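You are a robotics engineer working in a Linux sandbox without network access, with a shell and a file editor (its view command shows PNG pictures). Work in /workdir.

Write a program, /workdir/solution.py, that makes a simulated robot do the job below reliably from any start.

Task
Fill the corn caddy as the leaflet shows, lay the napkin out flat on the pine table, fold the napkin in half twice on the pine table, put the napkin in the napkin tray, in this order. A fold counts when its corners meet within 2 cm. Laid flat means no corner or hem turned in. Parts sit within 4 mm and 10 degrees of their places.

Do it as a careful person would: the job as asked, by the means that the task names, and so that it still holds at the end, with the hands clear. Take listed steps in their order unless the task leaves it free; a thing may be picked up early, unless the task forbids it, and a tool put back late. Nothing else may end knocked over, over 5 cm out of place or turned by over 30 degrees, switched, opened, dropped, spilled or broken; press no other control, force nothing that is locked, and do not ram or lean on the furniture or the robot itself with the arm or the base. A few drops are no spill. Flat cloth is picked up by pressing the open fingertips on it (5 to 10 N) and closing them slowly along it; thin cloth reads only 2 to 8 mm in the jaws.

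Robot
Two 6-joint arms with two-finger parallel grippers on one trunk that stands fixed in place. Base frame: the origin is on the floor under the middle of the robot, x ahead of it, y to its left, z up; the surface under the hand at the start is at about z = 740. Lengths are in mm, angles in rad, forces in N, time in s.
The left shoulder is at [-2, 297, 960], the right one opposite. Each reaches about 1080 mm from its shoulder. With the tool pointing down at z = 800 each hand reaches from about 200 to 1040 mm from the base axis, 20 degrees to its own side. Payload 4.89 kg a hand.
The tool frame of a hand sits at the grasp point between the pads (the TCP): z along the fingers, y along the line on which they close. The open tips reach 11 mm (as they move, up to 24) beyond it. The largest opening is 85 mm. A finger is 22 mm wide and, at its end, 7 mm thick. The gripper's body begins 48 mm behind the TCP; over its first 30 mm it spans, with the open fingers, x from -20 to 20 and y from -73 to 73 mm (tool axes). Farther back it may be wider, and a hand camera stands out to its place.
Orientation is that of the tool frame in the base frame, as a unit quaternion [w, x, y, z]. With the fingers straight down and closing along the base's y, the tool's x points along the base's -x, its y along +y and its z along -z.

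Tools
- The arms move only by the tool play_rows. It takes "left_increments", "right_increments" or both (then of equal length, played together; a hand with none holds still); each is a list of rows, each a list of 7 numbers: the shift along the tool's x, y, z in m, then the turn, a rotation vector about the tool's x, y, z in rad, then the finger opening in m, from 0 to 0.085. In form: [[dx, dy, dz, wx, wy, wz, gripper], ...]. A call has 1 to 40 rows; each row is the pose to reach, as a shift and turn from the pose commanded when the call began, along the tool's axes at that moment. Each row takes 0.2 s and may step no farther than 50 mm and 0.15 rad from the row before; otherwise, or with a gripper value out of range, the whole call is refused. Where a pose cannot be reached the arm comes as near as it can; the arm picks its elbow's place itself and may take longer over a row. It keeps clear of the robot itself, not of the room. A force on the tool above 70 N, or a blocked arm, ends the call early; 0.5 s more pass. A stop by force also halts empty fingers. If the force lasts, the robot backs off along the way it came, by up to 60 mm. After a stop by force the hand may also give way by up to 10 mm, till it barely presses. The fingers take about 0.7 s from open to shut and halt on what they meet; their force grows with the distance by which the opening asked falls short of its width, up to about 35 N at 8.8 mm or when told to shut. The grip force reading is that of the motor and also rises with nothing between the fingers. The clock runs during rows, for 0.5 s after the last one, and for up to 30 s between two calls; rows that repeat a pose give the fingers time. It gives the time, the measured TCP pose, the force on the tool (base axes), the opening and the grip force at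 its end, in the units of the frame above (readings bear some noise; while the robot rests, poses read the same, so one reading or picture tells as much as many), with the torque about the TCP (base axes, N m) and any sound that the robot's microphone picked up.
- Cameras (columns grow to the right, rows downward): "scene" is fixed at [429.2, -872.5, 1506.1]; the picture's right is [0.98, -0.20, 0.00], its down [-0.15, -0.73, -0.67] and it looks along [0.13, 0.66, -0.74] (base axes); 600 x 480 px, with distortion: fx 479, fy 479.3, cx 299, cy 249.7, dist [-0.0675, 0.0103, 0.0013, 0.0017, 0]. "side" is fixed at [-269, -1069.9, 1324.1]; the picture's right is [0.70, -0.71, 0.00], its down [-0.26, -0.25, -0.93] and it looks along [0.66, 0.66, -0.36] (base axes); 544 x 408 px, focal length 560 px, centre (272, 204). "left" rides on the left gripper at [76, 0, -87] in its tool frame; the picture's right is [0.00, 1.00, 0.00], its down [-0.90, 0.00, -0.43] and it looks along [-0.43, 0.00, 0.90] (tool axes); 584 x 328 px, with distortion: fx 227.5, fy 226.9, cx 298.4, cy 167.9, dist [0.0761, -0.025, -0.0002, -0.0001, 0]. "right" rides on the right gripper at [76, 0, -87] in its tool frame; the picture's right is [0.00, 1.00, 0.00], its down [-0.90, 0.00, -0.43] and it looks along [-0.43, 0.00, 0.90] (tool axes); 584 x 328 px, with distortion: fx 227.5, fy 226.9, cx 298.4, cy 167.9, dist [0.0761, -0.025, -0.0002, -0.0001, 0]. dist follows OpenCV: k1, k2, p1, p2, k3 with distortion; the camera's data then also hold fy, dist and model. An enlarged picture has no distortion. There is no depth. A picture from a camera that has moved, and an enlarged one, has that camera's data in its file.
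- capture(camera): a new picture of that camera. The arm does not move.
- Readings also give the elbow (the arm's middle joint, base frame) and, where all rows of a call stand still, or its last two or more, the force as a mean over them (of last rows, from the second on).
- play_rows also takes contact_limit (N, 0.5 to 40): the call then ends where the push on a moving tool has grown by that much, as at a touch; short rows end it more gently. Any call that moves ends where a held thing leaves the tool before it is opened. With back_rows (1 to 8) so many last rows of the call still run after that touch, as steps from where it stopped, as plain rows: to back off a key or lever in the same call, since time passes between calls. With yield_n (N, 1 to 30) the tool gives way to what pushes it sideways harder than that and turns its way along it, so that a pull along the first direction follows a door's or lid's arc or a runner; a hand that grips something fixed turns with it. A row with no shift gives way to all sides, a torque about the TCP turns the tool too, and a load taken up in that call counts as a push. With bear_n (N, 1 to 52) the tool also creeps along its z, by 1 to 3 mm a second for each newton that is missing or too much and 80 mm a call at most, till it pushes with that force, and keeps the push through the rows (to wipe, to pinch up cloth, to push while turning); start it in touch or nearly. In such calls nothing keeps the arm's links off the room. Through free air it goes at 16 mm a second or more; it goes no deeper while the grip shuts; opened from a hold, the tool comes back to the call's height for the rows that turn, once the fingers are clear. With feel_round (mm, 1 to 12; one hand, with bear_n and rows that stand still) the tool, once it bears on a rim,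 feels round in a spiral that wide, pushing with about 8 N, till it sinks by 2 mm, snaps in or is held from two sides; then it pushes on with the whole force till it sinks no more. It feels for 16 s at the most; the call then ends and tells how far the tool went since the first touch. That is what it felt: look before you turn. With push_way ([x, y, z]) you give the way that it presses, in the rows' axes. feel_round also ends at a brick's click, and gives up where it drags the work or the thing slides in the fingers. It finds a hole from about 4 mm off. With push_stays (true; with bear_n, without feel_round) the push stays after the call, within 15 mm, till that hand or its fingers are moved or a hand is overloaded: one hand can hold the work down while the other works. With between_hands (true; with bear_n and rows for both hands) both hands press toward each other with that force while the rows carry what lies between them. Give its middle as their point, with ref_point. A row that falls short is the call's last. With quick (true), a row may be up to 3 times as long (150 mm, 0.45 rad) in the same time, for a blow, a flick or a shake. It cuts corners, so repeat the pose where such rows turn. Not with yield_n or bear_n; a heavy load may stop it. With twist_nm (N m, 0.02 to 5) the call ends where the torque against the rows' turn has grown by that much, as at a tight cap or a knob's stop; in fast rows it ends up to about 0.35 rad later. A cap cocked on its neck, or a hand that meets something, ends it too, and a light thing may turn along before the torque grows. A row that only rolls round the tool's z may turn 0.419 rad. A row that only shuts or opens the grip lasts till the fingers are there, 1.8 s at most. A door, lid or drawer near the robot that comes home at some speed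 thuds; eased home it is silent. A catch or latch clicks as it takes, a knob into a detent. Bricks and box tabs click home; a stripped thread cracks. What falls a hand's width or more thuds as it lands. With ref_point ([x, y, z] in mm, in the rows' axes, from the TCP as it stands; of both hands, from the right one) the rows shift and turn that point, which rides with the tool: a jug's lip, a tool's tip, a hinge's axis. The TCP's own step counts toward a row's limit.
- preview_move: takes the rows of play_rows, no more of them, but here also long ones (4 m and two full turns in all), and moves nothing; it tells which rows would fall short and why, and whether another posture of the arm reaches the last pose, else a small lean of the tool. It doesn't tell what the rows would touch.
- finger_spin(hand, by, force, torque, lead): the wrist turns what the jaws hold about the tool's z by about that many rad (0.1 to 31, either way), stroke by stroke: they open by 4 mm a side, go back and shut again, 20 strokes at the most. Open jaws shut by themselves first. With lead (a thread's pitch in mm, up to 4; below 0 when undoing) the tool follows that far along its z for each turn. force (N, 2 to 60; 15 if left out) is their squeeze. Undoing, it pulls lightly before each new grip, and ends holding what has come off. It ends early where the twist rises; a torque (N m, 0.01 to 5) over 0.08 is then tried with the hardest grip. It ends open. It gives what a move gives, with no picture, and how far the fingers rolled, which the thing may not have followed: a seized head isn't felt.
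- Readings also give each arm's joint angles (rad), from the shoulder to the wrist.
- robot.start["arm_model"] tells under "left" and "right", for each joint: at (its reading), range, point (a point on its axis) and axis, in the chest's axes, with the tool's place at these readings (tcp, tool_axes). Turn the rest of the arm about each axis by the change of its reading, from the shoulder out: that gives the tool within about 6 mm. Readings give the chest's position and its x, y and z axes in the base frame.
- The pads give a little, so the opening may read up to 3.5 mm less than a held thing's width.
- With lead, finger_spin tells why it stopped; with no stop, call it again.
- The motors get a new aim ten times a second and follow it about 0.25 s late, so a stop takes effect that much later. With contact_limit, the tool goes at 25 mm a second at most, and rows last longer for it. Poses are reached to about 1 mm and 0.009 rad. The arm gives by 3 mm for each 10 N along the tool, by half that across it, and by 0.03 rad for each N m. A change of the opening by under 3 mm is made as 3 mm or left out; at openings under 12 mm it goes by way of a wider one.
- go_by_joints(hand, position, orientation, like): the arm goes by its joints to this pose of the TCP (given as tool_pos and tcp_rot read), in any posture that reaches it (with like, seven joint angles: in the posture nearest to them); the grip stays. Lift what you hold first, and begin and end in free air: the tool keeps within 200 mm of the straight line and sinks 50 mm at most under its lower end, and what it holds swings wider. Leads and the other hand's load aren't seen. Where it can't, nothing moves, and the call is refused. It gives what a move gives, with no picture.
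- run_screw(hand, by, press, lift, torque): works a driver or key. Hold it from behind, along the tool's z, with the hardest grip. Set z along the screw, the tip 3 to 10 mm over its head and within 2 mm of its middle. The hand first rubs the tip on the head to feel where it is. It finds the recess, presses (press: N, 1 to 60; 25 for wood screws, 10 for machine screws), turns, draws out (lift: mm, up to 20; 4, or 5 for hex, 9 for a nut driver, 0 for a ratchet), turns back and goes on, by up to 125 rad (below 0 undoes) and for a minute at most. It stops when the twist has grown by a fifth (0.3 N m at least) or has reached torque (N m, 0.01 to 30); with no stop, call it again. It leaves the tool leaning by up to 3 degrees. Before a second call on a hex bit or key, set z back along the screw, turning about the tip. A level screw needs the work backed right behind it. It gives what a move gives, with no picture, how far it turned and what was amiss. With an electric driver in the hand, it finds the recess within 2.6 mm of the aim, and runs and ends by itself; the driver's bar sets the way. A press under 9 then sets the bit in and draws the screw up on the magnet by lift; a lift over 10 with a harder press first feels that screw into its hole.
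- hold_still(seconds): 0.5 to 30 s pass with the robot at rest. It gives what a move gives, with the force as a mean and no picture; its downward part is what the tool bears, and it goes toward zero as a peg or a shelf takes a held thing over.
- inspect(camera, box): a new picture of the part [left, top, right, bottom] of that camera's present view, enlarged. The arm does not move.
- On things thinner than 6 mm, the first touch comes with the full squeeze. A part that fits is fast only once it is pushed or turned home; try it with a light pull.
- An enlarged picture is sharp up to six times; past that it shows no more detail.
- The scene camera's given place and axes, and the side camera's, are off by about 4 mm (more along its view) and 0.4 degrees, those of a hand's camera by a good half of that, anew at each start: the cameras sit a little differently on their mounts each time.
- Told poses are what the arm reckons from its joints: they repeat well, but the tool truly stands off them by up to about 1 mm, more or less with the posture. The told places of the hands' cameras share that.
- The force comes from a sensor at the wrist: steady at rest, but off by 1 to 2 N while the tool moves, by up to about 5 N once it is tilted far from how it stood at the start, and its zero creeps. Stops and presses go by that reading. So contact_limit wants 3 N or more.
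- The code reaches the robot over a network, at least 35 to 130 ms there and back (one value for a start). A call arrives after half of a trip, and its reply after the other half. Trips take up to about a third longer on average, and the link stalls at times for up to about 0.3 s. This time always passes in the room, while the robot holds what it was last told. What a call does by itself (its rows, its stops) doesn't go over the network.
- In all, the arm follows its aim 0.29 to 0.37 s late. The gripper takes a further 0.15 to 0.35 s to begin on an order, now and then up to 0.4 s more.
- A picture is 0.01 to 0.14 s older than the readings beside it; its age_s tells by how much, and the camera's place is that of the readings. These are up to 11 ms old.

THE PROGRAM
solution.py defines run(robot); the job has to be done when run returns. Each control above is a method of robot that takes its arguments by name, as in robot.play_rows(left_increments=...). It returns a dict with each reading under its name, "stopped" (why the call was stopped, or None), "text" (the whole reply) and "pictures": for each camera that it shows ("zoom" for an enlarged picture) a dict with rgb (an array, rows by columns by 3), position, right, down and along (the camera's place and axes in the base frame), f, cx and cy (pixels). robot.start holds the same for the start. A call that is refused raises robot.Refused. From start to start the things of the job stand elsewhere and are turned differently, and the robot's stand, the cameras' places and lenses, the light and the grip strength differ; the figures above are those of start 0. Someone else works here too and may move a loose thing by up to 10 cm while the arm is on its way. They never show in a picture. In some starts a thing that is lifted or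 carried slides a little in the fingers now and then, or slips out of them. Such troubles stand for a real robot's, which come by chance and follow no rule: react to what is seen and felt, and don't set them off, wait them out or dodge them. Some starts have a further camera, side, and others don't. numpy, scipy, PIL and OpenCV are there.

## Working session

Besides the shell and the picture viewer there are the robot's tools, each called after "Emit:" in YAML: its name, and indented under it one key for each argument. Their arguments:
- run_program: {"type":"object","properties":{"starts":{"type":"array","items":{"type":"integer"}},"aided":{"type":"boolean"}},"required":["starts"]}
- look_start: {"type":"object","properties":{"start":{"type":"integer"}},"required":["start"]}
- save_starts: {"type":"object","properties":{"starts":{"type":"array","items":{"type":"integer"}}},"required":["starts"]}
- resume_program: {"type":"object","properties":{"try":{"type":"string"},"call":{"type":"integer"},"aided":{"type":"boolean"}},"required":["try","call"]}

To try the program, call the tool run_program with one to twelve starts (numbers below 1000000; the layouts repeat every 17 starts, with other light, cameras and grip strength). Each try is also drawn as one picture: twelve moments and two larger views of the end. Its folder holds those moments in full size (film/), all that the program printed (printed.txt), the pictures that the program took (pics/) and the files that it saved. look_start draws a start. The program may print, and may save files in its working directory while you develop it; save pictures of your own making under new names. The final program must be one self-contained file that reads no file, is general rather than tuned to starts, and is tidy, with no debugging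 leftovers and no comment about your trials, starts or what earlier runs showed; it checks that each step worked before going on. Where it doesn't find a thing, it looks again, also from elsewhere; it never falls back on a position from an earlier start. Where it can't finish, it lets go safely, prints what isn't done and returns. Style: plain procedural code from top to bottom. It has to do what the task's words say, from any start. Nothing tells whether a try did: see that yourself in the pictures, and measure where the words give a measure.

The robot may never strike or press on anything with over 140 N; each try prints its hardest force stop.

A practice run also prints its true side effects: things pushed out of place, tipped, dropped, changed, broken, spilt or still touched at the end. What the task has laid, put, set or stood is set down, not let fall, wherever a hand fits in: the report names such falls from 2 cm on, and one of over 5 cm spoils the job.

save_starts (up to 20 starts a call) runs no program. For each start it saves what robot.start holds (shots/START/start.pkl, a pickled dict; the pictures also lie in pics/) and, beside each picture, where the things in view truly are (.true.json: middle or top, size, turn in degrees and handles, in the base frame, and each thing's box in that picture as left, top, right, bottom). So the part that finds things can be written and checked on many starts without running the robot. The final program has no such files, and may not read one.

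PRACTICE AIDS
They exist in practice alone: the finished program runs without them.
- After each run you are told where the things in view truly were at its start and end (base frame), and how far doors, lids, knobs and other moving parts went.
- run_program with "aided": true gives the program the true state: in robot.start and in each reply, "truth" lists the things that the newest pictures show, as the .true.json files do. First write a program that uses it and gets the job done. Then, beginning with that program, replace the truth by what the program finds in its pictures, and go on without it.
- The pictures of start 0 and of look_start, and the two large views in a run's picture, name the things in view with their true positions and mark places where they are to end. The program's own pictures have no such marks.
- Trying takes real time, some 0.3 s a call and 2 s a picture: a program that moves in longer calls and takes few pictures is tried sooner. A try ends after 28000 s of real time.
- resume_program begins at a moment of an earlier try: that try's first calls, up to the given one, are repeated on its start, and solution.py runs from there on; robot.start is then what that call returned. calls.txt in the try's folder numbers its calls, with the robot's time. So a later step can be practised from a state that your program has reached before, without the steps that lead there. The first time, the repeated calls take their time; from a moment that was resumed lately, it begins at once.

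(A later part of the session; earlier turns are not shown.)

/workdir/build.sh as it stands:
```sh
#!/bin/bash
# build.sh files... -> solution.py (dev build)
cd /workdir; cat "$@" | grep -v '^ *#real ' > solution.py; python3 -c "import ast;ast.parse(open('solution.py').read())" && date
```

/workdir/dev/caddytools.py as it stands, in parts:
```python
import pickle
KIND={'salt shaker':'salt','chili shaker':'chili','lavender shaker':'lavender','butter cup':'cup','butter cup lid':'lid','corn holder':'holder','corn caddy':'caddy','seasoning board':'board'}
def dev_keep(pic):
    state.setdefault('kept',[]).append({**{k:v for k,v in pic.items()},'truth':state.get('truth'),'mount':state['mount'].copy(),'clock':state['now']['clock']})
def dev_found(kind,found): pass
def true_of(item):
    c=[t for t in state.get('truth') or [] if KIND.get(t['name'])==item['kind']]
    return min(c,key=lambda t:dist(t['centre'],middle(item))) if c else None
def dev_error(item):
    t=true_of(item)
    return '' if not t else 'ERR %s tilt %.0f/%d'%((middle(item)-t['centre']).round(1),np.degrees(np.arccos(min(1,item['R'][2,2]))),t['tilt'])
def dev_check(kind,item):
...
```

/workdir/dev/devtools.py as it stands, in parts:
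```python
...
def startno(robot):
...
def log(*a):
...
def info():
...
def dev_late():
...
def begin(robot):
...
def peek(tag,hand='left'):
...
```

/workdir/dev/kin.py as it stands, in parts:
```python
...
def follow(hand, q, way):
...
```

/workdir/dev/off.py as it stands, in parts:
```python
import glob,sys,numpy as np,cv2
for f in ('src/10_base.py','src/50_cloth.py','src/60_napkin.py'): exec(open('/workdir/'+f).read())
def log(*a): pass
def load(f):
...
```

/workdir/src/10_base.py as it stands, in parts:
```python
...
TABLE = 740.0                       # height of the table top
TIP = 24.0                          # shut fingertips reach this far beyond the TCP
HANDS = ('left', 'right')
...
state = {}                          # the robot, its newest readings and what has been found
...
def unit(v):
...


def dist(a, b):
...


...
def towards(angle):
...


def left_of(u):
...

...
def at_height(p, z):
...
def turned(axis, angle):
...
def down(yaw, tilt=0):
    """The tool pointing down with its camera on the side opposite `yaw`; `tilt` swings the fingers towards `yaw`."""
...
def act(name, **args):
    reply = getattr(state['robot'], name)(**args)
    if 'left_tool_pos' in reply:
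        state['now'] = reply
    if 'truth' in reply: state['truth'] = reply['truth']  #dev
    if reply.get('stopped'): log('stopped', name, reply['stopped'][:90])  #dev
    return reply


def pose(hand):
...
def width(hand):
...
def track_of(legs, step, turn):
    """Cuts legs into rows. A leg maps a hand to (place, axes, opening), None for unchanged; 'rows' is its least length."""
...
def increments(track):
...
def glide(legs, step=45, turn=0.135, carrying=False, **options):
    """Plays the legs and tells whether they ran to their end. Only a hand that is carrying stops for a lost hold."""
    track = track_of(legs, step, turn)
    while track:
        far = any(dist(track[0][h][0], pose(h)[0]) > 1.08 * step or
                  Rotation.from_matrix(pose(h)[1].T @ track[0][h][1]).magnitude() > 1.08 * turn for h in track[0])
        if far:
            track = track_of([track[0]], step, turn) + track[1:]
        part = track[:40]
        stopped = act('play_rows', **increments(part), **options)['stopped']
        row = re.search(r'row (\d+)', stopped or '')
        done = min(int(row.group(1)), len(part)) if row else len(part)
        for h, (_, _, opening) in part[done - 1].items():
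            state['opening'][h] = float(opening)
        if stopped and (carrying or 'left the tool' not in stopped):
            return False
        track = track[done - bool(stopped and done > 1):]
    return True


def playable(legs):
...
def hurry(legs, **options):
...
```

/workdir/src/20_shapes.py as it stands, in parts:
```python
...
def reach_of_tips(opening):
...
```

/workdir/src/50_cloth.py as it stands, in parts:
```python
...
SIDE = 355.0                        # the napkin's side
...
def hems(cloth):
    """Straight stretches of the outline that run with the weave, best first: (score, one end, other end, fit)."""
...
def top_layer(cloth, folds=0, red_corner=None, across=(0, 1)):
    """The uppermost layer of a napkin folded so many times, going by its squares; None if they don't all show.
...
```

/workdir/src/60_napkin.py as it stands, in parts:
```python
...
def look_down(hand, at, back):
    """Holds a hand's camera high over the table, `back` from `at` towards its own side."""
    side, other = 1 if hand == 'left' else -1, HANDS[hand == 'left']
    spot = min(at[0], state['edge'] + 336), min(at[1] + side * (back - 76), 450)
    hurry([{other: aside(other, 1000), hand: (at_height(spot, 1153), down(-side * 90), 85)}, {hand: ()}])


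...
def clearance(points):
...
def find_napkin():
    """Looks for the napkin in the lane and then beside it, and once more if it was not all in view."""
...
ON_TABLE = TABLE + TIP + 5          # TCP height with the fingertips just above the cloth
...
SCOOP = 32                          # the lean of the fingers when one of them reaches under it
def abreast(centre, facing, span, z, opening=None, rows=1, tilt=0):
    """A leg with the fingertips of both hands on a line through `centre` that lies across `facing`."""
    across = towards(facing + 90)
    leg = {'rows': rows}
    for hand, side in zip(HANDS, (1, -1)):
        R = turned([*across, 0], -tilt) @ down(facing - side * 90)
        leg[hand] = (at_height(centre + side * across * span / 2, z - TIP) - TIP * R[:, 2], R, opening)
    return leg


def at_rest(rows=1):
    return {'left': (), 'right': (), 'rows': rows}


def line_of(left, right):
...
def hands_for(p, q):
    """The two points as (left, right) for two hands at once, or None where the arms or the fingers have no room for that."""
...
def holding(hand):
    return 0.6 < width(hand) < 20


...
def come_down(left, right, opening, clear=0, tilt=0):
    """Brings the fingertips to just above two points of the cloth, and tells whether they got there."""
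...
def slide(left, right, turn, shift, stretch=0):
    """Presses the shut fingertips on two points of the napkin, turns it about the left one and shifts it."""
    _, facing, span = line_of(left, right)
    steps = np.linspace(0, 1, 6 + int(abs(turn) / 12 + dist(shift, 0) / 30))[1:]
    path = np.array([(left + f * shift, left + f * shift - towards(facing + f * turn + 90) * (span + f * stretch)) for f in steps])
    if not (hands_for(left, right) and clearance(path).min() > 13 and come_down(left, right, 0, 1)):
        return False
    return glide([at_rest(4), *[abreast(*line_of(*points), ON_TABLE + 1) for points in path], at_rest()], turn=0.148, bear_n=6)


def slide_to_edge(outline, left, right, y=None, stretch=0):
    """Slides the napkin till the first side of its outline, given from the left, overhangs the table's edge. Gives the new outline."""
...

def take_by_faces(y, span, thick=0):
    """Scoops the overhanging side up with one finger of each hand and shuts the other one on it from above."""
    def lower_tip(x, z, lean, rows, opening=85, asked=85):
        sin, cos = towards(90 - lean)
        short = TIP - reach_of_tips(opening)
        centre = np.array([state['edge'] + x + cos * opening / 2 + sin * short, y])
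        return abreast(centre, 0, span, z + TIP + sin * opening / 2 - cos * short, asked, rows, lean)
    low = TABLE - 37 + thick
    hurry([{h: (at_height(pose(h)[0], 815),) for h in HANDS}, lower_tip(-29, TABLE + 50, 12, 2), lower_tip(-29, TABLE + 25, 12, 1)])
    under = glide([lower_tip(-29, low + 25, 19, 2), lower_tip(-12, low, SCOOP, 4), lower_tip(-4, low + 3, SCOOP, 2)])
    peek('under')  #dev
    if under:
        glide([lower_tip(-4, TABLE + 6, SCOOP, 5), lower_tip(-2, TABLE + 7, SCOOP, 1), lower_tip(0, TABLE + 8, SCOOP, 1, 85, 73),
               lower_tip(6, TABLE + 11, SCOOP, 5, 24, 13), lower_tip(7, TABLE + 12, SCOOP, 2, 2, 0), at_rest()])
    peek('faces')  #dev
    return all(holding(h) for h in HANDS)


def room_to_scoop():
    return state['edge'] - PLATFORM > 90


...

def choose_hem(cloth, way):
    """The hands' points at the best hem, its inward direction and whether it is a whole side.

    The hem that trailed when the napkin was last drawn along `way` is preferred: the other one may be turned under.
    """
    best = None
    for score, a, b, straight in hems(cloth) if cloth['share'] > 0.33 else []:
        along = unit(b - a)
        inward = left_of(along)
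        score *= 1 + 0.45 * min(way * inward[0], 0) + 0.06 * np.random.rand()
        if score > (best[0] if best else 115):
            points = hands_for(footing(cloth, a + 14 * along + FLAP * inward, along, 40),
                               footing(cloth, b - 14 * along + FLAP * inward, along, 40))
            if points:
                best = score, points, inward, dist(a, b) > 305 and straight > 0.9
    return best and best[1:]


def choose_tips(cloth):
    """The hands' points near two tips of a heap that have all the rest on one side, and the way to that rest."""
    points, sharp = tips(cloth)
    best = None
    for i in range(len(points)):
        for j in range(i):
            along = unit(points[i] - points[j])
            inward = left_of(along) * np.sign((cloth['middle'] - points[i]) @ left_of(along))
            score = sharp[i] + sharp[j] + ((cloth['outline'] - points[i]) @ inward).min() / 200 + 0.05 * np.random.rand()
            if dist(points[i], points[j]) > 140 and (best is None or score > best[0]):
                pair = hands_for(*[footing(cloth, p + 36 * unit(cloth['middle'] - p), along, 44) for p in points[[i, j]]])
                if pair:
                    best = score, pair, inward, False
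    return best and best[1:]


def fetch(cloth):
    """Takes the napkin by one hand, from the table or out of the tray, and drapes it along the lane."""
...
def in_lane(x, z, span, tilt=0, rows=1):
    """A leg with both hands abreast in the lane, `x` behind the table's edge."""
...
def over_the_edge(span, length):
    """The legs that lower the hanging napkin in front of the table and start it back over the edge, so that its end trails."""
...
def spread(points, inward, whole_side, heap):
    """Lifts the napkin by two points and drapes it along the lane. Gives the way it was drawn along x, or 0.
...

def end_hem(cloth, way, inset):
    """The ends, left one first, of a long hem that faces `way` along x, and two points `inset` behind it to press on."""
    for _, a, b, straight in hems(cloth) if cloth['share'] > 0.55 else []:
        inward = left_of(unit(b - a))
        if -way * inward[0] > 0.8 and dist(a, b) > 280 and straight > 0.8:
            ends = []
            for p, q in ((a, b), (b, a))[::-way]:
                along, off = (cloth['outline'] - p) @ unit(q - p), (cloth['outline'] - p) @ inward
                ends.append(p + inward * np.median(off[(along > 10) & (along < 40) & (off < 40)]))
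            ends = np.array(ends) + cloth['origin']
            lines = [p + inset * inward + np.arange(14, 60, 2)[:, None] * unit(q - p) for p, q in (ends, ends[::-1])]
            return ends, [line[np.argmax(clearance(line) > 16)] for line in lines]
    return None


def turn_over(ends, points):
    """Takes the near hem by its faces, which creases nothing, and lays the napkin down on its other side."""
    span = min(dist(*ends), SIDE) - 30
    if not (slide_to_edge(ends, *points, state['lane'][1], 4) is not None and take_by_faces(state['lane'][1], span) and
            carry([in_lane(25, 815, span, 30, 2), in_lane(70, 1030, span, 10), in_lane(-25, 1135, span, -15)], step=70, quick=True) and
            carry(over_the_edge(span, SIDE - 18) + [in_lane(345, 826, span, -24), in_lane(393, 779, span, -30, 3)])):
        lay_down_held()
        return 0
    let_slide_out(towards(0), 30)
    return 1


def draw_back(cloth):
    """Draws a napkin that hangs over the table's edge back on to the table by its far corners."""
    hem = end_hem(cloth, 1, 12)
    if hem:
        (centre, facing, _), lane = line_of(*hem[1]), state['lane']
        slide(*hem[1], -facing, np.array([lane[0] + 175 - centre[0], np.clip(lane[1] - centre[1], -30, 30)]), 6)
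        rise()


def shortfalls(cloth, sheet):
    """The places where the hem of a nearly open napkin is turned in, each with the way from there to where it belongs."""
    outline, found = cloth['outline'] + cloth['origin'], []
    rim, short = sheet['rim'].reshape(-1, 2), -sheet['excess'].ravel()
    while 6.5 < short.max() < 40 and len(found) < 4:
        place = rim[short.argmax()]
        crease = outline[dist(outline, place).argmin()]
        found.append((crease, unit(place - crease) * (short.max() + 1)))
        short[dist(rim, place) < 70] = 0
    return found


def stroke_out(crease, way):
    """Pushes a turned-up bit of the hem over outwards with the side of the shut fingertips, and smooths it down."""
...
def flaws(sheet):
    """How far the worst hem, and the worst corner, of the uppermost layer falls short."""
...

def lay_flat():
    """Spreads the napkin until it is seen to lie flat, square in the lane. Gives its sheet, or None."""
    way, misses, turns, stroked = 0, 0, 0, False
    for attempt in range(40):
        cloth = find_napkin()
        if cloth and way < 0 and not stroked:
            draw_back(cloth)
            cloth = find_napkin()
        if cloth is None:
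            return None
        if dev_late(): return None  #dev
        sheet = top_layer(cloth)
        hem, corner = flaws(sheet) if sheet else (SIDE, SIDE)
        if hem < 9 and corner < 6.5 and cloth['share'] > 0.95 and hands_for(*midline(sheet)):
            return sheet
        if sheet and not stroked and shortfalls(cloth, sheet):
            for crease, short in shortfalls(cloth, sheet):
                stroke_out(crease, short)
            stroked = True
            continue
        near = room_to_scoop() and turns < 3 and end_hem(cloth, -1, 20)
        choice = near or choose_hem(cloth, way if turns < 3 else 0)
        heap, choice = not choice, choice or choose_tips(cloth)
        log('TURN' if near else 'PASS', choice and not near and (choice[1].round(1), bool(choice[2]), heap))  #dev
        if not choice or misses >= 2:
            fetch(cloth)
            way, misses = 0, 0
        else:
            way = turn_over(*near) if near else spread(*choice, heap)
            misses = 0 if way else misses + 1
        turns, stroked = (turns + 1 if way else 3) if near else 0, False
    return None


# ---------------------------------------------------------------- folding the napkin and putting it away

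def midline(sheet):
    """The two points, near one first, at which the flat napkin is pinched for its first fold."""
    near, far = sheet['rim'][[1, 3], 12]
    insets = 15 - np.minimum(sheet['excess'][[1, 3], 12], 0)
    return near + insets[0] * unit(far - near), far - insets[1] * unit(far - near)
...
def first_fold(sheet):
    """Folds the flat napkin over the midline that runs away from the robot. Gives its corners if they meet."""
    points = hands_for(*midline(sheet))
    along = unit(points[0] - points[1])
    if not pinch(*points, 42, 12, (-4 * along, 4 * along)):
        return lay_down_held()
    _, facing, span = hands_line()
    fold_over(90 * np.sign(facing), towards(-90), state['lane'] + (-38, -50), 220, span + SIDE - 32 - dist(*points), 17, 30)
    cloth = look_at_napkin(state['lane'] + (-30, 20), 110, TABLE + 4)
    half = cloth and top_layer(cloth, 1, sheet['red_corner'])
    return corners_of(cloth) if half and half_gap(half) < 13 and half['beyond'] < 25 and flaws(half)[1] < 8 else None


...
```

```bash
cd /workdir; cp src/60_napkin.py dev/nap_v4.py
python3 - <<'E'
s=open('src/60_napkin.py').read()
def rep(a,b,n=1):
    global s
    assert s.count(a)>=1,a
    s=s.replace(a,b)
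rep('''    """A leg with the fingertips of both hands on a line through `centre` that lies across `facing`."""
    across = towards(facing + 90)
    leg = {'rows': rows}
    for hand, side in zip(HANDS, (1, -1)):
        R = turned([*across, 0], -tilt) @ down(facing - side * 90)
        leg[hand] = (at_height(centre + side * across * span / 2, z - TIP) - TIP * R[:, 2], R, opening)
    return leg
''','''    """A leg with the fingertips of both hands on a line through `centre` that lies across `facing`.

    A hand that has been given a splay points outwards by so much, which keeps its wrist off its shoulder.
    """
    across = towards(facing + 90)
    leg = {'rows': rows}
    for hand, side in zip(HANDS, (1, -1)):
        lean, splay = turned([*across, 0], -tilt), state['splay'].get(hand, 0)
        R = lean @ down(facing - side * 90, -splay)
        tip = at_height(centre + side * across * span / 2, z - TIP) + 11 * towards(splay)[1] * lean[:, 2]
        leg[hand] = (tip - TIP * R[:, 2], R, opening)
    return leg
''')
old=s[s.index("def take_by_faces"):s.index("def room_to_scoop")]
rep(old,'''def scoop(y, span, thick=0):
    """The legs that bring one finger of each hand before the table's edge, then under what overhangs, and then shut on that."""
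    def lower_tip(x, z, lean, rows, opening=85, asked=85):
        sin, cos = towards(90 - lean)
        short = TIP - reach_of_tips(opening)
        centre = np.array([state['edge'] + x + cos * opening / 2 + sin * short, y])
        return abreast(centre, 0, span, z + TIP + sin * opening / 2 - cos * short, asked, rows, lean)
    low = TABLE - 37 + thick
    return ([lower_tip(-29, TABLE + 50, 12, 2), lower_tip(-29, TABLE + 25, 12, 1)],
            [lower_tip(-29, low + 25, 19, 2), lower_tip(-12, low, SCOOP, 4), lower_tip(-4, low + 3, SCOOP, 2)],
            [lower_tip(-4, TABLE + 6, SCOOP, 5), lower_tip(-2, TABLE + 7, SCOOP, 1), lower_tip(0, TABLE + 8, SCOOP, 1, 85, 73),
             lower_tip(6, TABLE + 11, SCOOP, 5, 24, 13), lower_tip(7, TABLE + 12, SCOOP, 2, 2, 0)])


def splay_to_scoop(y, span):
    """Gives the hand that is nearer its shoulder the least splay with which the scoop can be made, if there is one."""
    for splay in (0, 10, 18, 26, 34, 40):
        state['splay'] = {HANDS[int(y < 0)]: splay}
        if playable([in_lane(150, 950, 300), *sum(scoop(y, span + 16), []), abreast((state['edge'] + 25, y), 0, span + 16, 815, tilt=30)]):
            log('splay', splay)  #dev
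            return True
    state['splay'] = {}
    return False


def take_by_faces(y, span, thick=0):
    """Scoops the overhanging side up with one finger of each hand and shuts the other one on it from above."""
    before, under, shut = scoop(y, span, thick)
    if hurry([{h: (at_height(pose(h)[0], 815),) for h in HANDS}, *before]) and glide(under):
        peek('under')  #dev
        glide([*shut, at_rest()])
    peek('faces')  #dev
    return all(holding(h) for h in HANDS)


''')
rep("    return 0.6 < width(hand) < 20\n","    return 0.6 < width(hand) < 20 and state['opening'][hand] == 0\n")
rep('''    if not (hands_for(left, right) and clearance(path).min() > 13 and come_down(left, right, 0, 1)):
        return False
    return glide([at_rest(4), *[abreast(*line_of(*points), ON_TABLE + 1) for points in path], at_rest()], turn=0.148, bear_n=6)
''','''    legs = [abreast(*line_of(*points), ON_TABLE + 1) for points in path]
    return bool(hands_for(left, right) and clearance(path).min() > 13 and come_down(left, right, 0, 1) and playable(legs) and
                glide([at_rest(4), *legs, at_rest()], turn=0.148, bear_n=6))
''')
rep('''    span = min(dist(*ends), SIDE) - 30
    if not (slide_to_edge(ends, *points, state['lane'][1], 4) is not None and take_by_faces(state['lane'][1], span) and
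''','''    y, span = state['lane'][1], min(dist(*ends), SIDE) - 38
    if not splay_to_scoop(y, span):
        return 0
    if not (slide_to_edge(ends, *points, y, 4) is not None and take_by_faces(y, span) and
''')
# any new look ends the splay
rep('''    side, other = 1 if hand == 'left' else -1, HANDS[hand == 'left']
    spot =''','''    side, other, state['splay'] = 1 if hand == 'left' else -1, HANDS[hand == 'left'], {}
    spot =''')
rep('''def end_hem(cloth, way, inset):
    """The ends, left one first, of a long hem that faces `way` along x, and two points `inset` behind it to press on."""
    for _, a, b, straight in hems(cloth) if cloth['share'] > 0.55 else []:
        inward = left_of(unit(b - a))
        if -way * inward[0] > 0.8 and dist(a, b) > 280 and straight > 0.8:''','''def end_hem(cloth, way, inset, least):
    """The ends, left one first, of a hem of that least length that faces `way` along x, and two points `inset` behind it to press on."""
    for _, a, b, straight in hems(cloth) if cloth['share'] > 0.48 else []:
        inward = left_of(unit(b - a))
        if -way * inward[0] > 0.8 and dist(a, b) > least and straight > 0.8:''')
rep("np.arange(14, 60, 2)","np.arange(18, 60, 2)")
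rep("end_hem(cloth, 1, 12)","end_hem(cloth, 1, 12, 260)")
rep("while 6.5 < short.max() < 40 and","while 6.5 < short.max() < 21 and")
rep("score *= 1 + 0.45 * min(way * inward[0], 0) + 0.06 * np.random.rand()","score *= 1 + 0.35 * way * inward[0] + 0.1 * min(way * inward[0], 0) + 0.06 * np.random.rand()")
rep("def choose_tips(cloth):","def choose_tips(cloth, way):")
rep("((cloth['outline'] - points[i]) @ inward).min() / 200 + 0.05 * np.random.rand()","((cloth['outline'] - points[i]) @ inward).min() / 200 + way * inward[0] / 8 + np.random.rand() / 12")
old=s[s.index("def lay_flat"):s.index("# ---------------------------------------------------------------- folding the napkin")]
rep(old,'''def lay_flat():
    """Spreads the napkin until it is seen to lie flat, square in the lane. Gives its sheet, or None.

    A hem that trails comes out flat, so the passes go end for end; when that gains nothing, a side is taken instead.
    """
    way, misses, turns, share, stroked = 0, 0, 0, 0, False
    for attempt in range(40):
        cloth = find_napkin()
        if cloth and (way < 0 or cloth['share'] > 0.93) and cloth['outline'][:, 0].min() + cloth['origin'][0] < state['edge'] + 4:
            draw_back(cloth)
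            cloth = find_napkin()
        if cloth is None:
            return None
        if dev_late(): return None  #dev
        sheet = top_layer(cloth)
        hem, corner = flaws(sheet) if sheet else (SIDE, SIDE)
        if hem < 9 and corner < 6.5 and cloth['share'] > 0.95 and hands_for(*midline(sheet)):
            return sheet
        if sheet and not stroked and shortfalls(cloth, sheet):
            for crease, short in shortfalls(cloth, sheet):
                stroke_out(crease, short)
            stroked = True
            continue
        stuck = turns > 2 or turns > 1 and cloth['share'] < share + 0.03
        near = room_to_scoop() and not stuck and end_hem(cloth, -1, 20, 250 if cloth['share'] < 0.78 else 334)
        narrow = cloth['share'] > 0.78 and not end_hem(cloth, -1, 20, 334)
        choice = near or choose_hem(cloth, way, stuck and way or narrow)
        heap, choice = not choice, choice or choose_tips(cloth, way)
        log('TURN' if near else 'PASS', choice and not near and (choice[1].round(1), bool(choice[2]), heap))  #dev
        if not choice or misses >= 2:
            fetch(cloth)
            way, misses = 0, 0
        else:
            way = turn_over(*near) if near else spread(*choice, heap)
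            misses = 0 if way else misses + 1
        turns, share, stroked = (turns + 1 if way else 3) if near else 0, cloth['share'], False
    return None


''')
rep("def choose_hem(cloth, way):","def choose_hem(cloth, way, sideways):")
rep("score *= 1 + 0.35 * way * inward[0] + 0.1 * min(way * inward[0], 0) + 0.06 * np.random.rand()","score *= 1 + (0.2 * abs(inward[1]) if sideways else 0.35 * way * inward[0]) + 0.06 * np.random.rand()")
rep("flaws(half)[1] < 8","flaws(half)[1] < 11")
open('src/60_napkin.py','w').write(s)
s=open('src/10_base.py').read()
rep('''        stopped = act('play_rows', **increments(part), **options)['stopped']
''','''        stopped = act('play_rows', **increments(part), **options)['stopped']
        if not stopped and max(dist(pose(h)[0][:2], part[-1][h][0][:2]) for h in part[0]) > 9: log('FELL', info(), state['now']['text'][:330])  #dev
''')
rep("reply['stopped'][:90])","reply['stopped'][:230])")
open('src/10_base.py','w').write(s)
E
grep -n "hurry(\|glide(" src/40_caddy.py src/35_survey.py | grep -E "if |return|and |or " | cut -c1-170
cat > dev/r1.py <<'E'
def run(robot):
    begin(robot); no=startno(robot); state['edge']={10:253,16:303,2:353}[no]; state['splay']={}
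    hurry([{'left':([500,200,1000],down(-90),85),'right':([500,-100,1150],down(90),85)}])
    for y in (-110,-95,-60,-30,20):
        state['lane']=np.array([state['edge']+230,y])
        for span in (317,250,147):
            ok=splay_to_scoop(y,span)
            legs=[in_lane(150, 950, 300),in_lane(25, 815, span, 30, 2), in_lane(70, 1030, span, 10), in_lane(-25, 1135, span, -15)]+over_the_edge(span, SIDE - 18) + [in_lane(345, 826, span, -24), in_lane(393, 779, span, -30, 3)]
            r=act('preview_move',**increments(track_of(legs,4000,7)))
            log(y,span,ok,playable([in_lane(150, 950, 300),in_lane(80,770,span),in_lane(4,770,span)]),'' if playable(legs) else r['text'][:400])
        state['splay']={}
        span=320
        legs=[in_lane(150, 950, 300),in_lane(35,1060,span),in_lane(-25, 1185, span, -15),in_lane(-25, 1100, span, -15)]+over_the_edge(span,290)+[in_lane(360, 818, span, -5)]
        r=act('preview_move',**increments(track_of(legs,4000,7)))
        log('spread',y,'' if playable(legs) else r['text'][:400])
    state['lane']=np.array([state['edge']+230,-110])
    hurry([in_lane(150,950,300)]); glide([in_lane(-30,800,320,32),in_lane(150,950,300)]); log(state['now']['text'][:900], info())
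E
./build.sh src/*.py dev/devtools.py dev/caddytools.py dev/r1.py
```

```text
src/40_caddy.py:134:    if gripping(grip['width']) and glide(lift, carrying=True) and gripping(grip['width']):
src/40_caddy.py:196:    if not glide(route(p, R), carrying=True):
src/40_caddy.py:235:        if not (glide(route(*poses[yaw]), carrying=True) and gripping(grip['width'])):
src/40_caddy.py:244:        if not glide([{'right': (p + (depth + 12) * UP, R)}, {'right': ()}], carrying=True):
src/40_caddy.py:253:        if not glide([{'right': (p + (depth + 3) * UP, R)}, {'right': ()}], carrying=True):
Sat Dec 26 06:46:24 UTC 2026
```

Emit:
run_program:
  starts: [10,2]
  aided: true

```text
start 10: the program ran to its end; ended at 17 s after 139 calls; force stops 0; side effects: none; picture: runs/046_start10/film.png
truly, at the start (base frame, mm): corn caddy middle [369.0, -424.0, 756.0], turned -89.0 degrees; salt shaker middle [605.0, -366.0, 784.0], turned 150.0 degrees; chili shaker middle [678.0, -463.0, 772.0], turned -117.0 degrees; lavender shaker middle [599.0, -581.0, 757.0], turned 6.0 degrees; butter cup middle [552.0, -458.0, 772.0], turned 149.0 degrees; butter cup lid middle [502.0, -385.0, 764.0], turned -84.0 degrees; corn holder middle [462.0, -602.0, 749.0], turned 146.0 degrees; corn holder middle [563.0, -562.0, 749.0], turned 127.0 degrees; napkin middle [580.0, -84.0, 763.0], its own corners [[577.0, -181.0, 741.0], [503.0, -107.0, 741.0], [643.0, 3.0, 741.0], [589.0, -79.0, 803.0]], 22% lying open; pine table top [648.0, -290.0, 740.0], turned 90.0 degrees; napkin tray top [435.0, 234.0, 746.0], turned -71.0 degrees; seasoning board middle [542.0, -417.0, 758.0], turned -84.0 degrees; napkin tray middle [435.0, 234.0, 755.0], turned -71.0 degrees
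truly, at the end (base frame, mm): corn caddy middle [369.0, -424.0, 756.0], turned -89.0 degrees; salt shaker middle [605.0, -366.0, 784.0], turned 150.0 degrees; chili shaker middle [678.0, -463.0, 772.0], turned -117.0 degrees; lavender shaker middle [599.0, -581.0, 757.0], turned 6.0 degrees; butter cup middle [552.0, -458.0, 772.0], turned 149.0 degrees; butter cup lid middle [502.0, -385.0, 764.0], turned -84.0 degrees; corn holder middle [462.0, -602.0, 749.0], turned 146.0 degrees; corn holder middle [563.0, -562.0, 749.0], turned 127.0 degrees; napkin middle [580.0, -84.0, 763.0], its own corners [[577.0, -181.0, 741.0], [503.0, -107.0, 741.0], [643.0, 3.0, 741.0], [589.0, -79.0, 803.0]], 22% lying open; pine table top [648.0, -290.0, 740.0], turned 90.0 degrees; napkin tray top [435.0, 234.0, 746.0], turned -71.0 degrees; napkin tray middle [435.0, 234.0, 755.0], turned -71.0 degrees; seasoning board middle [542.0, -417.0, 758.0], turned -84.0 degrees

start 2: the program ran to its end; ended at 17 s after 80 calls; force stops 0; side effects: none; picture: runs/046_start2/film.png
truly, at the start (base frame, mm): corn caddy middle [462.0, -391.0, 756.0], turned -82.0 degrees; salt shaker middle [621.0, -593.0, 772.0], turned 46.0 degrees; chili shaker middle [593.0, -480.0, 784.0], turned 62.0 degrees; lavender shaker middle [707.0, -560.0, 772.0], turned 18.0 degrees; butter cup middle [605.0, -403.0, 772.0], turned 66.0 degrees; butter cup lid middle [683.0, -328.0, 764.0], turned -88.0 degrees; corn holder middle [699.0, -492.0, 761.0], turned 121.0 degrees; corn holder middle [553.0, -552.0, 749.0], turned -88.0 degrees; napkin middle [646.0, -129.0, 761.0], its own corners [[636.0, -254.0, 741.0], [584.0, -163.0, 741.0], [700.0, -27.0, 742.0], [650.0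, -105.0, 784.0]], 22% lying open; pine table top [748.0, -290.0, 740.0], turned 90.0 degrees; napkin tray top [514.0, 229.0, 746.0], turned -94.0 degrees; seasoning board middle [643.0, -420.0, 758.0], turned -90.0 degrees; napkin tray middle [514.0, 229.0, 755.0], turned -94.0 degrees
truly, at the end (base frame, mm): corn caddy middle [462.0, -391.0, 756.0], turned -82.0 degrees; salt shaker middle [621.0, -593.0, 772.0], turned 46.0 degrees; chili shaker middle [593.0, -480.0, 784.0], turned 62.0 degrees; lavender shaker middle [707.0, -560.0, 772.0], turned 18.0 degrees; butter cup middle [605.0, -403.0, 772.0], turned 66.0 degrees; butter cup lid middle [683.0, -328.0, 764.0], turned -88.0 degrees; corn holder middle [699.0, -492.0, 761.0], turned 121.0 degrees; corn holder middle [553.0, -552.0, 749.0], turned -88.0 degrees; napkin middle [646.0, -129.0, 761.0], its own corners [[636.0, -254.0, 741.0], [584.0, -163.0, 741.0], [700.0, -27.0, 742.0], [650.0, -105.0, 784.0]], 22% lying open; pine table top [748.0, -290.0, 740.0], turned 90.0 degrees; napkin tray top [514.0, 229.0, 746.0], turned -94.0 degrees; napkin tray middle [514.0, 229.0, 755.0], turned -94.0 degrees; seasoning board middle [643.0, -420.0, 758.0], turned -90.0 degrees
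```

```bash
cd /workdir; cat runs/046_start10/log.txt runs/046_start2/log.txt| cut -c1-700
```

```text
2.1 -110 317 False False right hand would fall short: row 3, 4 (row 3: the arm would meet the robot's body; short by 79.0 mm and 0.227 rad; another posture of the arm reaches the last pose)
2.1 splay 40
2.1 -110 250 True False left hand would fall short: row 3, 4 (row 3: the arm would meet the other arm; short by 72.0 mm and 0.209 rad; another posture of the arm reaches the last pose)
right hand would fall short: row 4 (row 4: the arm would meet the other arm; short by 203.0 mm and 0.314 rad; another posture of the arm reaches the last pose)
2.1 splay 18
2.1 -110 147 True False left hand would fall short: row 3, 4, 5 (row 3: the arm would meet the other arm; short by 33.0 mm and 0.087 rad; another posture of the arm reaches the last pose)
right hand would fall short: row 4, 5 (row 4: the arm would meet the other arm; short by 222.0 mm and 0.349 rad; another posture of the arm reaches the last pose)
2.1 spread -110 
2.1 -95 317 False False right hand would fall short: row 3, 4 (row 3: the arm would meet the robot's body; short by 73.0 mm and 0.209 rad; another posture of the arm reaches the last pose)
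2.1 -95 250 False True right hand would fall short: row 3, 4 (row 3: the arm would meet the robot's body; short by 63.0 mm and 0.175 rad; another posture of the arm reaches the last pose)
2.1 splay 18
2.1 -95 147 True False left hand would fall short: row 3, 4, 5 (row 3: the arm would meet the other arm; short by 33.0 mm and 0.087 rad; another posture of the arm reaches the last pose)
right hand would fall short: row 4, 5 (row 4: the arm would meet the other arm; short by 222.0 mm and 0.349 rad; another posture of the arm reaches the last pose)
2.1 spread -95 
2.1 -60 317 False True right hand would fall short: row 3, 4 (row 3: the arm would meet the robot's body; short by 56.0 mm and 0.157 rad; another posture of the arm reaches the last pose)
2.1 -60 250 False True right hand would fall short: row 3, 4 (row 3: the arm would meet the robot's body; short by 38.0 mm and 0.105 rad; another posture of the arm reaches the last pose)
2.1 splay 18
2.1 -60 147 True False left hand would fall short: row 3, 4 (row 3: the arm would meet the other arm; short by 33.0 mm and 0.087 rad; another posture of the arm reaches the last pose)
right hand would fall short: row 3, 4 (row 3: the arm would meet the other arm; short by 23.0 mm and 0.052 rad; another posture of the arm reaches the last pose)
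2.1 spread -60 
2.1 -30 317 False True right hand would fall short: row 3, 4 (row 3: the arm would meet the robot's body; short by 36.0 mm and 0.105 rad; another posture of the arm reaches the last pose)
2.1 -30 250 False True 
2.1 -30 147 False True 
2.1 spread -30 
2.1 20 317 False True left hand would fall short: row 3 (row 3: the arm would meet the robot's body; short by 27.0 mm and 0.07 rad; another posture of the arm reaches the last pose)
2.1 20 250 False True 
2.1 20 147 False True 
2.1 spread 20 
17.4 FELL [[275,46,848],[306,-266,872]] [85.2, 85.2] clock: 17.4
left_tool_pos: [274.9, 45.7, 848.1]
left_tcp_rot: [0.131, 0.694, 0.695, 0.131]
left_force: [-0.2, 0.2, -0.4]
left_ft_torque: [-0.02, -0.04, -0.01]
left_width: 85.2
left_gripper_force: 0.1
left_joint angles: [0.899, 0.15, 0.0, 2.423, 2.812, 1.862, -0.705]
left_elbow: [94.0, 366.2, 1379.9]
right_tool_pos: [305.8, -266.
17.4 clock: 17.4
left_tool_pos: [274.9, 45.7, 848.1]
left_tcp_rot: [0.131, 0.694, 0.695, 0.131]
left_force: [-0.2, 0.2, -0.4]
left_ft_torque: [-0.02, -0.04, -0.01]
left_width: 85.2
left_gripper_force: 0.1
left_joint angles: [0.899, 0.15, 0.0, 2.423, 2.812, 1.862, -0.705]
left_elbow: [94.0, 366.2, 1379.9]
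right_tool_pos: [305.8, -266.5, 872.2]
right_tcp_rot: [-0.102, 0.701, -0.699, 0.101]
right_force: [0.1, -0.6, -0.6]
right_ft_torque: [0.07, -0.05, 0.05]
right_width: 85.2
right_gripper_force: 0.1
right_joint angles: [0.105, -0.48, 0.0, 2.779, 2.583, 1.6, -1.473]
right_elbow: [-136.0, -434.0, 1337.0]
right hand out of reach, approached as far as the arm can: row 4 (row 4: the arm would meet the robot's body; short by 40.0 mm and 0.087 rad)
left joints allow a turn about the tool's z of: [2.269, -3.665]
right joints allow a turn about the tool's z of: [0.0, -1.571]
chest position: [-0.0, -0.1,  [[275,46,848],[306,-266,872]] [85.2, 85.2]
2.1 splay 18
2.1 -110 317 True True 
2.1 splay 10
2.1 -110 250 True True 
2.1 splay 0
2.1 -110 147 True True left hand would fall short: row 17, 18 (row 17: joint 3 at its end (1 is at the shoulder); short by 5.0 mm and 0.017 rad; no clear posture reaches the last pose from here; it does with the tool turned by [0.0, -0.524, 0.0] rad about the base axes)
2.1 spread -110 
2.1 splay 18
2.1 -95 317 True True 
2.1 splay 10
2.1 -95 250 True True 
2.1 splay 0
2.1 -95 147 True True left hand would fall short: row 18 (row 18: joint 3 at its end (1 is at the shoulder); short by 20.0 mm and 0.035 rad; no clear posture reaches the last pose from here; it does with the tool turned by [0.0, -0.524, 0.0] rad about the base axes)
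2.1 spread -95 
2.1 splay 10
2.1 -60 317 True True 
2.1 splay 0
2.1 -60 250 True True 
2.1 splay 0
2.1 -60 147 True True 
2.1 spread -60 
2.1 splay 0
2.1 -30 317 True True 
2.1 splay 0
2.1 -30 250 True True 
2.1 splay 0
2.1 -30 147 True True 
2.1 spread -30 
2.1 splay 0
2.1 20 317 True True 
2.1 splay 0
2.1 20 250 True True 
2.1 splay 0
2.1 20 147 True True 
2.1 spread 20 
16.8 FELL [[343,47,822],[366,-268,842]] [85.3, 85.3] clock: 16.8
left_tool_pos: [342.6, 47.0, 821.6]
left_tcp_rot: [0.162, 0.688, 0.689, 0.163]
left_force: [1.2, -0.1, 0.0]
left_ft_torque: [0.01, 0.13, 0.04]
left_width: 85.3
left_gripper_force: 0.1
left_joint angles: [0.803, 0.323, 0.0, 2.396, 3.053, 1.902, -0.822]
left_elbow: [149.0, 317.9, 1363.0]
right_tool_pos: [366.2, -268.0,
16.8 clock: 16.8
left_tool_pos: [342.6, 47.0, 821.6]
left_tcp_rot: [0.162, 0.688, 0.689, 0.163]
left_force: [1.2, -0.1, 0.0]
left_ft_torque: [0.01, 0.13, 0.04]
left_width: 85.3
left_gripper_force: 0.1
left_joint angles: [0.803, 0.323, 0.0, 2.396, 3.053, 1.902, -0.822]
left_elbow: [149.0, 317.9, 1363.0]
right_tool_pos: [366.2, -268.0, 841.6]
right_tcp_rot: [-0.136, 0.694, -0.693, 0.14]
right_force: [0.0, -2.0, 0.4]
right_ft_torque: [0.26, 0.01, 0.09]
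right_width: 85.3
right_gripper_force: 0.0
right_joint angles: [0.086, -0.066, 0.0, 2.782, 3.107, 1.607, -1.492]
right_elbow: [31.0, -414.9, 1384.0]
right hand out of reach, approached as far as the arm can: row 5 (row 5: the arm would meet the robot's body; short by 31.0 mm and 0.07 rad)
left joints allow a turn about the tool's z of: [2.094, -3.84]
right joints allow a turn about the tool's z of: [4.538, -1.571]
chest position: [0.0, 0.0, 960.2] [[343,47,822],[366,-268,842]] [85.3, 85.3]
```

```bash
cd /workdir; cat > dev/elbow.py <<'E'
import pickle,numpy as np,cv2
exec(open('/workdir/solution.py').read())
Rot=Rotation
st=pickle.load(open('/workdir/shots/10/start.pkl','rb')); S={'model':st['arm_model'],'chest':np.array([0,0,960.])}
exec(open('/workdir/dev/kin.py').read())
def joints(hand,p,R):
    s=1 if hand=='left' else -1
    q=np.array(st[hand+'_joint angles'])
    o=follow(hand,q,[((520,s*100,950),down(-s*90)),(p,R)])
    return o[-1][0],o[-1][1]
state['splay']={}
E
cat > /tmp/a.py <<'E'
exec(open('/workdir/dev/elbow.py').read())
np.set_printoptions(precision=2,suppress=True,linewidth=150)
def P(E,hand,y,lean,side=0,x=-12,z=TABLE-37):
    s=1 if hand=='left' else -1
    R=turned([1,0,0],s*side)@turned([0,1,0],-lean)@down(-s*90)
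    tip=np.array([E+x,y,z]); n=R[:,1]*np.sign(R[0,1])
    return tip+n*42.5-R[:,2]*reach_of_tips(85),R
for E in (253,303):
  for lean,side in ((32,0),(24,0),(18,0),(32,-15),(24,-20),(24,20)):
    print(E,lean,side,np.array([joints('right',*P(E,'right',y,lean,side))[0][3] for y in (-120,-160,-200,-230,-260,-280)]))
state['edge']=253
for y in (-110,-60,-30,20):
    state['lane']=np.array([483,y])
    for sp in (0,20):
        state['splay']={'right':sp}
        legs=[in_lane(25, 815, 317, 30, 2), in_lane(70, 1030, 317, 10), in_lane(-25, 1135, 317, -15)]+over_the_edge(317, SIDE - 18)+[in_lane(4,770,317)]+scoop(y,317)[0]+scoop(y,317)[1]+scoop(y,317)[2]
        print(y,sp,np.array([joints('right',*l['right'][:2])[0][3] for l in legs]))
    print('   L',np.array([joints('left',*l['left'][:2])[0][3] for l in legs]))
E
python3 /tmp/a.py
```

```text
253 32 0 [2.66 2.76 2.85 2.91 2.97 2.98]
253 24 0 [2.65 2.75 2.85 2.92 2.98 3.02]
253 18 0 [2.63 2.73 2.82 2.89 2.96 3.01]
253 32 -15 [2.77 2.86 2.93 2.96 2.96 2.83]
253 24 -20 [2.81 2.9  2.99 3.03 2.98 2.86]
253 24 20 [2.45 2.55 2.65 2.73 2.8  2.84]
303 32 0 [2.61 2.7  2.79 2.85 2.9  2.94]
303 24 0 [2.59 2.68 2.77 2.83 2.89 2.93]
303 18 0 [2.56 2.65 2.74 2.8  2.85 2.89]
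303 32 -15 [2.71 2.8  2.88 2.93 2.98 2.99]
303 24 -20 [2.74 2.82 2.91 2.97 3.02 3.06]
303 24 20 [2.4  2.5  2.59 2.66 2.72 2.76]
-110 0 [3.16 2.35 1.95 2.25 2.09 1.93 2.86 2.92 2.96 3.06 2.98 2.98 3.08 3.08 3.08 3.14 3.12]
-110 20 [2.84 2.25 1.88 2.16 2.01 1.85 2.68 2.72 2.75 2.81 2.82 2.82 2.84 2.84 2.84 2.87 2.87]
   L [2.49 2.04 1.71 1.98 1.82 1.65 2.39 2.42 2.44 2.47 2.48 2.48 2.49 2.49 2.49 2.5  2.51]
-60 0 [2.95 2.3  1.92 2.21 2.05 1.89 2.76 2.82 2.85 2.91 2.89 2.89 2.93 2.93 2.93 2.96 2.97]
-60 20 [2.7  2.16 1.81 2.09 1.94 1.78 2.56 2.61 2.63 2.68 2.7  2.7  2.71 2.71 2.71 2.73 2.73]
   L [2.62 2.13 1.79 2.06 1.9  1.74 2.5  2.55 2.56 2.6  2.61 2.6  2.62 2.62 2.62 2.64 2.64]
-30 0 [2.86 2.27 1.89 2.18 2.02 1.86 2.7  2.76 2.78 2.84 2.83 2.82 2.85 2.85 2.85 2.88 2.88]
-30 20 [2.62 2.11 1.76 2.04 1.89 1.73 2.49 2.53 2.55 2.6  2.63 2.62 2.63 2.63 2.63 2.65 2.65]
   L [2.7  2.18 1.83 2.11 1.95 1.78 2.57 2.62 2.64 2.68 2.68 2.68 2.7  2.7  2.69 2.72 2.72]
20 0 [2.73 2.2  1.84 2.12 1.96 1.8  2.6  2.64 2.66 2.71 2.71 2.7  2.72 2.72 2.72 2.74 2.75]
20 20 [2.49 2.01 1.68 1.95 1.8  1.64 2.37 2.41 2.42 2.47 2.5  2.49 2.5  2.49 2.49 2.51 2.51]
   L [2.84 2.25 1.88 2.17 2.01 1.85 2.68 2.73 2.75 2.81 2.8  2.8  2.83 2.82 2.82 2.85 2.86]
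```

```bash
cd /workdir; cat > dev/r1.py <<'E'
def run(robot):
    begin(robot); no=startno(robot); state['edge']={10:253,16:303,2:353}[no]; state['splay']={}
    hurry([{'left':([500,200,1000],down(-90),85),'right':([500,-100,1150],down(90),85)}])
    for y,span,sp in ((-30,147,0),(20,147,0),(20,263,0),(20,317,0),(-70,147,0),(-70,134,0),(-100,317,34),(-100,280,26),(-60,317,26),(-100,240,18)):
        state['lane']=np.array([state['edge']+230,y]); state['splay']={'right':sp}
        legs=[in_lane(150, 950, 300)]+[{**l,'rows':1} for l in sum(scoop(y,span),[])]+[in_lane(40,800,span,20),in_lane(70,900,span,10)]
        r=act('preview_move',**increments(track_of(legs,4000,7)))
        log(y,span,sp,'' if playable(legs) else r['text'][:500])
E
./build.sh src/*.py dev/devtools.py dev/caddytools.py dev/r1.py
```

```text
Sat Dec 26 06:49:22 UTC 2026
```

Emit:
run_program:
  starts: [10]
  aided: true

```text
start 10: the program ran to its end; ended at 4 s after 21 calls; force stops 0; side effects: none; picture: runs/047_start10/film.png
truly, at the start (base frame, mm): corn caddy middle [369.0, -424.0, 756.0], turned -89.0 degrees; salt shaker middle [605.0, -366.0, 784.0], turned 150.0 degrees; chili shaker middle [678.0, -463.0, 772.0], turned -117.0 degrees; lavender shaker middle [599.0, -581.0, 757.0], turned 6.0 degrees; butter cup middle [552.0, -458.0, 772.0], turned 149.0 degrees; butter cup lid middle [502.0, -385.0, 764.0], turned -84.0 degrees; corn holder middle [462.0, -602.0, 749.0], turned 146.0 degrees; corn holder middle [563.0, -562.0, 749.0], turned 127.0 degrees; napkin middle [580.0, -84.0, 763.0], its own corners [[577.0, -181.0, 741.0], [503.0, -107.0, 741.0], [643.0, 3.0, 741.0], [589.0, -79.0, 803.0]], 22% lying open; pine table top [648.0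, -290.0, 740.0], turned 90.0 degrees; napkin tray top [435.0, 234.0, 746.0], turned -71.0 degrees; seasoning board middle [542.0, -417.0, 758.0], turned -84.0 degrees; napkin tray middle [435.0, 234.0, 755.0], turned -71.0 degrees
truly, at the end (base frame, mm): corn caddy middle [369.0, -424.0, 756.0], turned -89.0 degrees; salt shaker middle [605.0, -366.0, 784.0], turned 150.0 degrees; chili shaker middle [678.0, -463.0, 772.0], turned -117.0 degrees; lavender shaker middle [599.0, -581.0, 757.0], turned 6.0 degrees; butter cup middle [552.0, -458.0, 772.0], turned 149.0 degrees; butter cup lid middle [502.0, -385.0, 764.0], turned -84.0 degrees; corn holder middle [462.0, -602.0, 749.0], turned 146.0 degrees; corn holder middle [563.0, -562.0, 749.0], turned 127.0 degrees; napkin middle [580.0, -84.0, 763.0], its own corners [[577.0, -181.0, 741.0], [503.0, -107.0, 741.0], [643.0, 3.0, 741.0], [589.0, -79.0, 803.0]], 22% lying open; pine table top [648.0, -290.0, 740.0], turned 90.0 degrees; napkin tray top [435.0, 234.0, 746.0], turned -71.0 degrees; napkin tray middle [435.0, 234.0, 755.0], turned -71.0 degrees
```

```bash
cd /workdir; cat runs/047_start10/log.txt | cut -c1-330; grep -h "^[0-9.]* tray" runs/044_start*/log.txt | cut -c1-120 | awk '!s[$0]++' | head -30; ls -d runs/044*
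```

```text
2.1 -30 147 0 left hand would fall short: row 10, 11 (row 10: the arm would meet the robot's body; short by 4.0 mm and 0.0 rad; another posture of the arm reaches the last pose)
right hand would fall short: row 10, 11 (row 10: the arm would meet the robot's body; short by 3.0 mm and 0.0 rad; another posture of the arm reaches the last pose)
2.1 20 147 0 left hand would fall short: row 10, 11 (row 10: the arm would meet the robot's body; short by 4.0 mm and 0.0 rad; another posture of the arm reaches the last pose)
right hand would fall short: row 10, 11 (row 10: the arm would meet the robot's body; short by 3.0 mm and 0.0 rad; another posture of the arm reaches the last pose)
2.1 20 263 0 left hand would fall short: row 10, 11 (row 10: the arm would meet the robot's body; short by 4.0 mm and 0.0 rad; another posture of the arm reaches the last pose)
right hand would fall short: row 10, 11 (row 10: the arm would meet the robot's body; short by 3.0 mm and 0.0 rad; another posture of the arm reaches the last pose)
2.1 20 317 0 left hand would fall short: row 4, 5, 6, 7, 8, 9, 10, 11, 12 (row 4: the arm would meet the robot's body; short by 22.0 mm and 0.087 rad; another posture of the arm reaches the last pose)
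right hand would fall short: row 10, 11 (row 10: the arm would meet the robot's body; short by 3.0 mm and 0.0 rad; another posture of the arm reaches the last pose)
2.1 -70 147 0 left hand would fall short: row 10, 11 (row 10: the arm would meet the robot's body; short by 4.0 mm and 0.0 rad; another posture of the arm reaches the last pose)
right hand would fall short: row 10, 11 (row 10: the arm would meet the robot's body; short by 3.0 mm and 0.0 rad; another posture of the arm reaches the last pose)
2.1 -70 134 0 left hand would fall short: row 10, 11 (row 10: the arm would meet the robot's body; short by 4.0 mm and 0.0 rad; another posture of the arm reaches the last pose)
right hand would fall short: row 10, 11 (row 10: the arm would meet the robot's body; short by 3.0 mm and 0.0 rad; another posture of the arm reaches the last pose)
2.1 -100 317 34 left hand would fall short: row 10, 11 (row 10: the arm would meet the robot's body; short by 4.0 mm and 0.0 rad; another posture of the arm reaches the last pose)
right hand would fall short: row 10, 11 (row 10: the arm would meet the robot's body; short by 3.0 mm and 0.0 rad; another posture of the arm reaches the last pose)
2.1 -100 280 26 left hand would fall short: row 10, 11 (row 10: the arm would meet the robot's body; short by 4.0 mm and 0.0 rad; another posture of the arm reaches the last pose)
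right hand would fall short: row 10, 11 (row 10: the arm would meet the robot's body; short by 4.0 mm and 0.0 rad; another posture of the arm reaches the last pose)
2.1 -60 317 26 left hand would fall short: row 10, 11 (row 10: the arm would meet the robot's body; short by 4.0 mm and 0.0 rad; another posture of the arm reaches the last pose)
right hand would fall short: row 10, 11 (row 10: the arm would meet the robot's body; short by 4.0 mm and 0.0 rad; another posture of the arm reaches the last pose)
2.1 -100 240 18 left hand would fall short: row 10, 11 (row 10: the arm would meet the robot's body; short by 4.0 mm and 0.0 rad; another posture of the arm reaches the last pose)
right hand would fall short: row 10, 11 (row 10: the arm would meet the robot's body; short by 4.0 mm and 0.0 rad; another posture of the arm reaches the last pose)
29.6 tray [518. 315.] met 0.67 [1.5 6.3] lane [585. -37.] width 434
29.0 tray [433. 239.] met 0.47 [-2.1  5.2] lane [ 483. -105.] width 379
27.1 tray [347. 338.] met 0.57 [-1.5  3.1] lane [433.  -4.] width 414
198.6 tray [348. 339.] met 0.68 [-1.4  3.5] lane [433.  -4.] width 414
28.5 tray [540. 249.] met 0.68 [ 3.3 -2.5] lane [583. -89.] width 430
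28.2 tray [437. 260.] met 0.69 [1.1 0.7] lane [483. -78.] width 431
29.7 tray [391. 363.] met 0.45 [2.6 0.5] lane [482.  18.] width 433
27.2 tray [442. 253.] met 0.47 [0.1 3.5] lane [534. -90.] width 419
29.4 tray [517. 234.] met 0.51 [3.3 5.5] lane [585. -88.] width 386
28.7 tray [522. 269.] met 0.63 [1.3 5.6] lane [582. -75.] width 432
27.9 tray [507. 289.] met 0.60 [-0.4  0.6] lane [584. -45.] width 389
237.5 tray [507. 288.] met 0.59 [-0.1  0.3] lane [584. -45.] width 388
28.7 tray [550. 274.] met 0.66 [-1.6  1.5] lane [634. -52.] width 385
28.6 tray [533. 243.] met 0.55 [-2.1  4.5] lane [ 582. -107.] width 379
runs/044_start0
runs/044_start10
runs/044_start11
runs/044_start12
runs/044_start13
runs/044_start14
runs/044_start16
runs/044_start2
runs/044_start3
runs/044_start6
runs/044_start7
runs/044_start8
```

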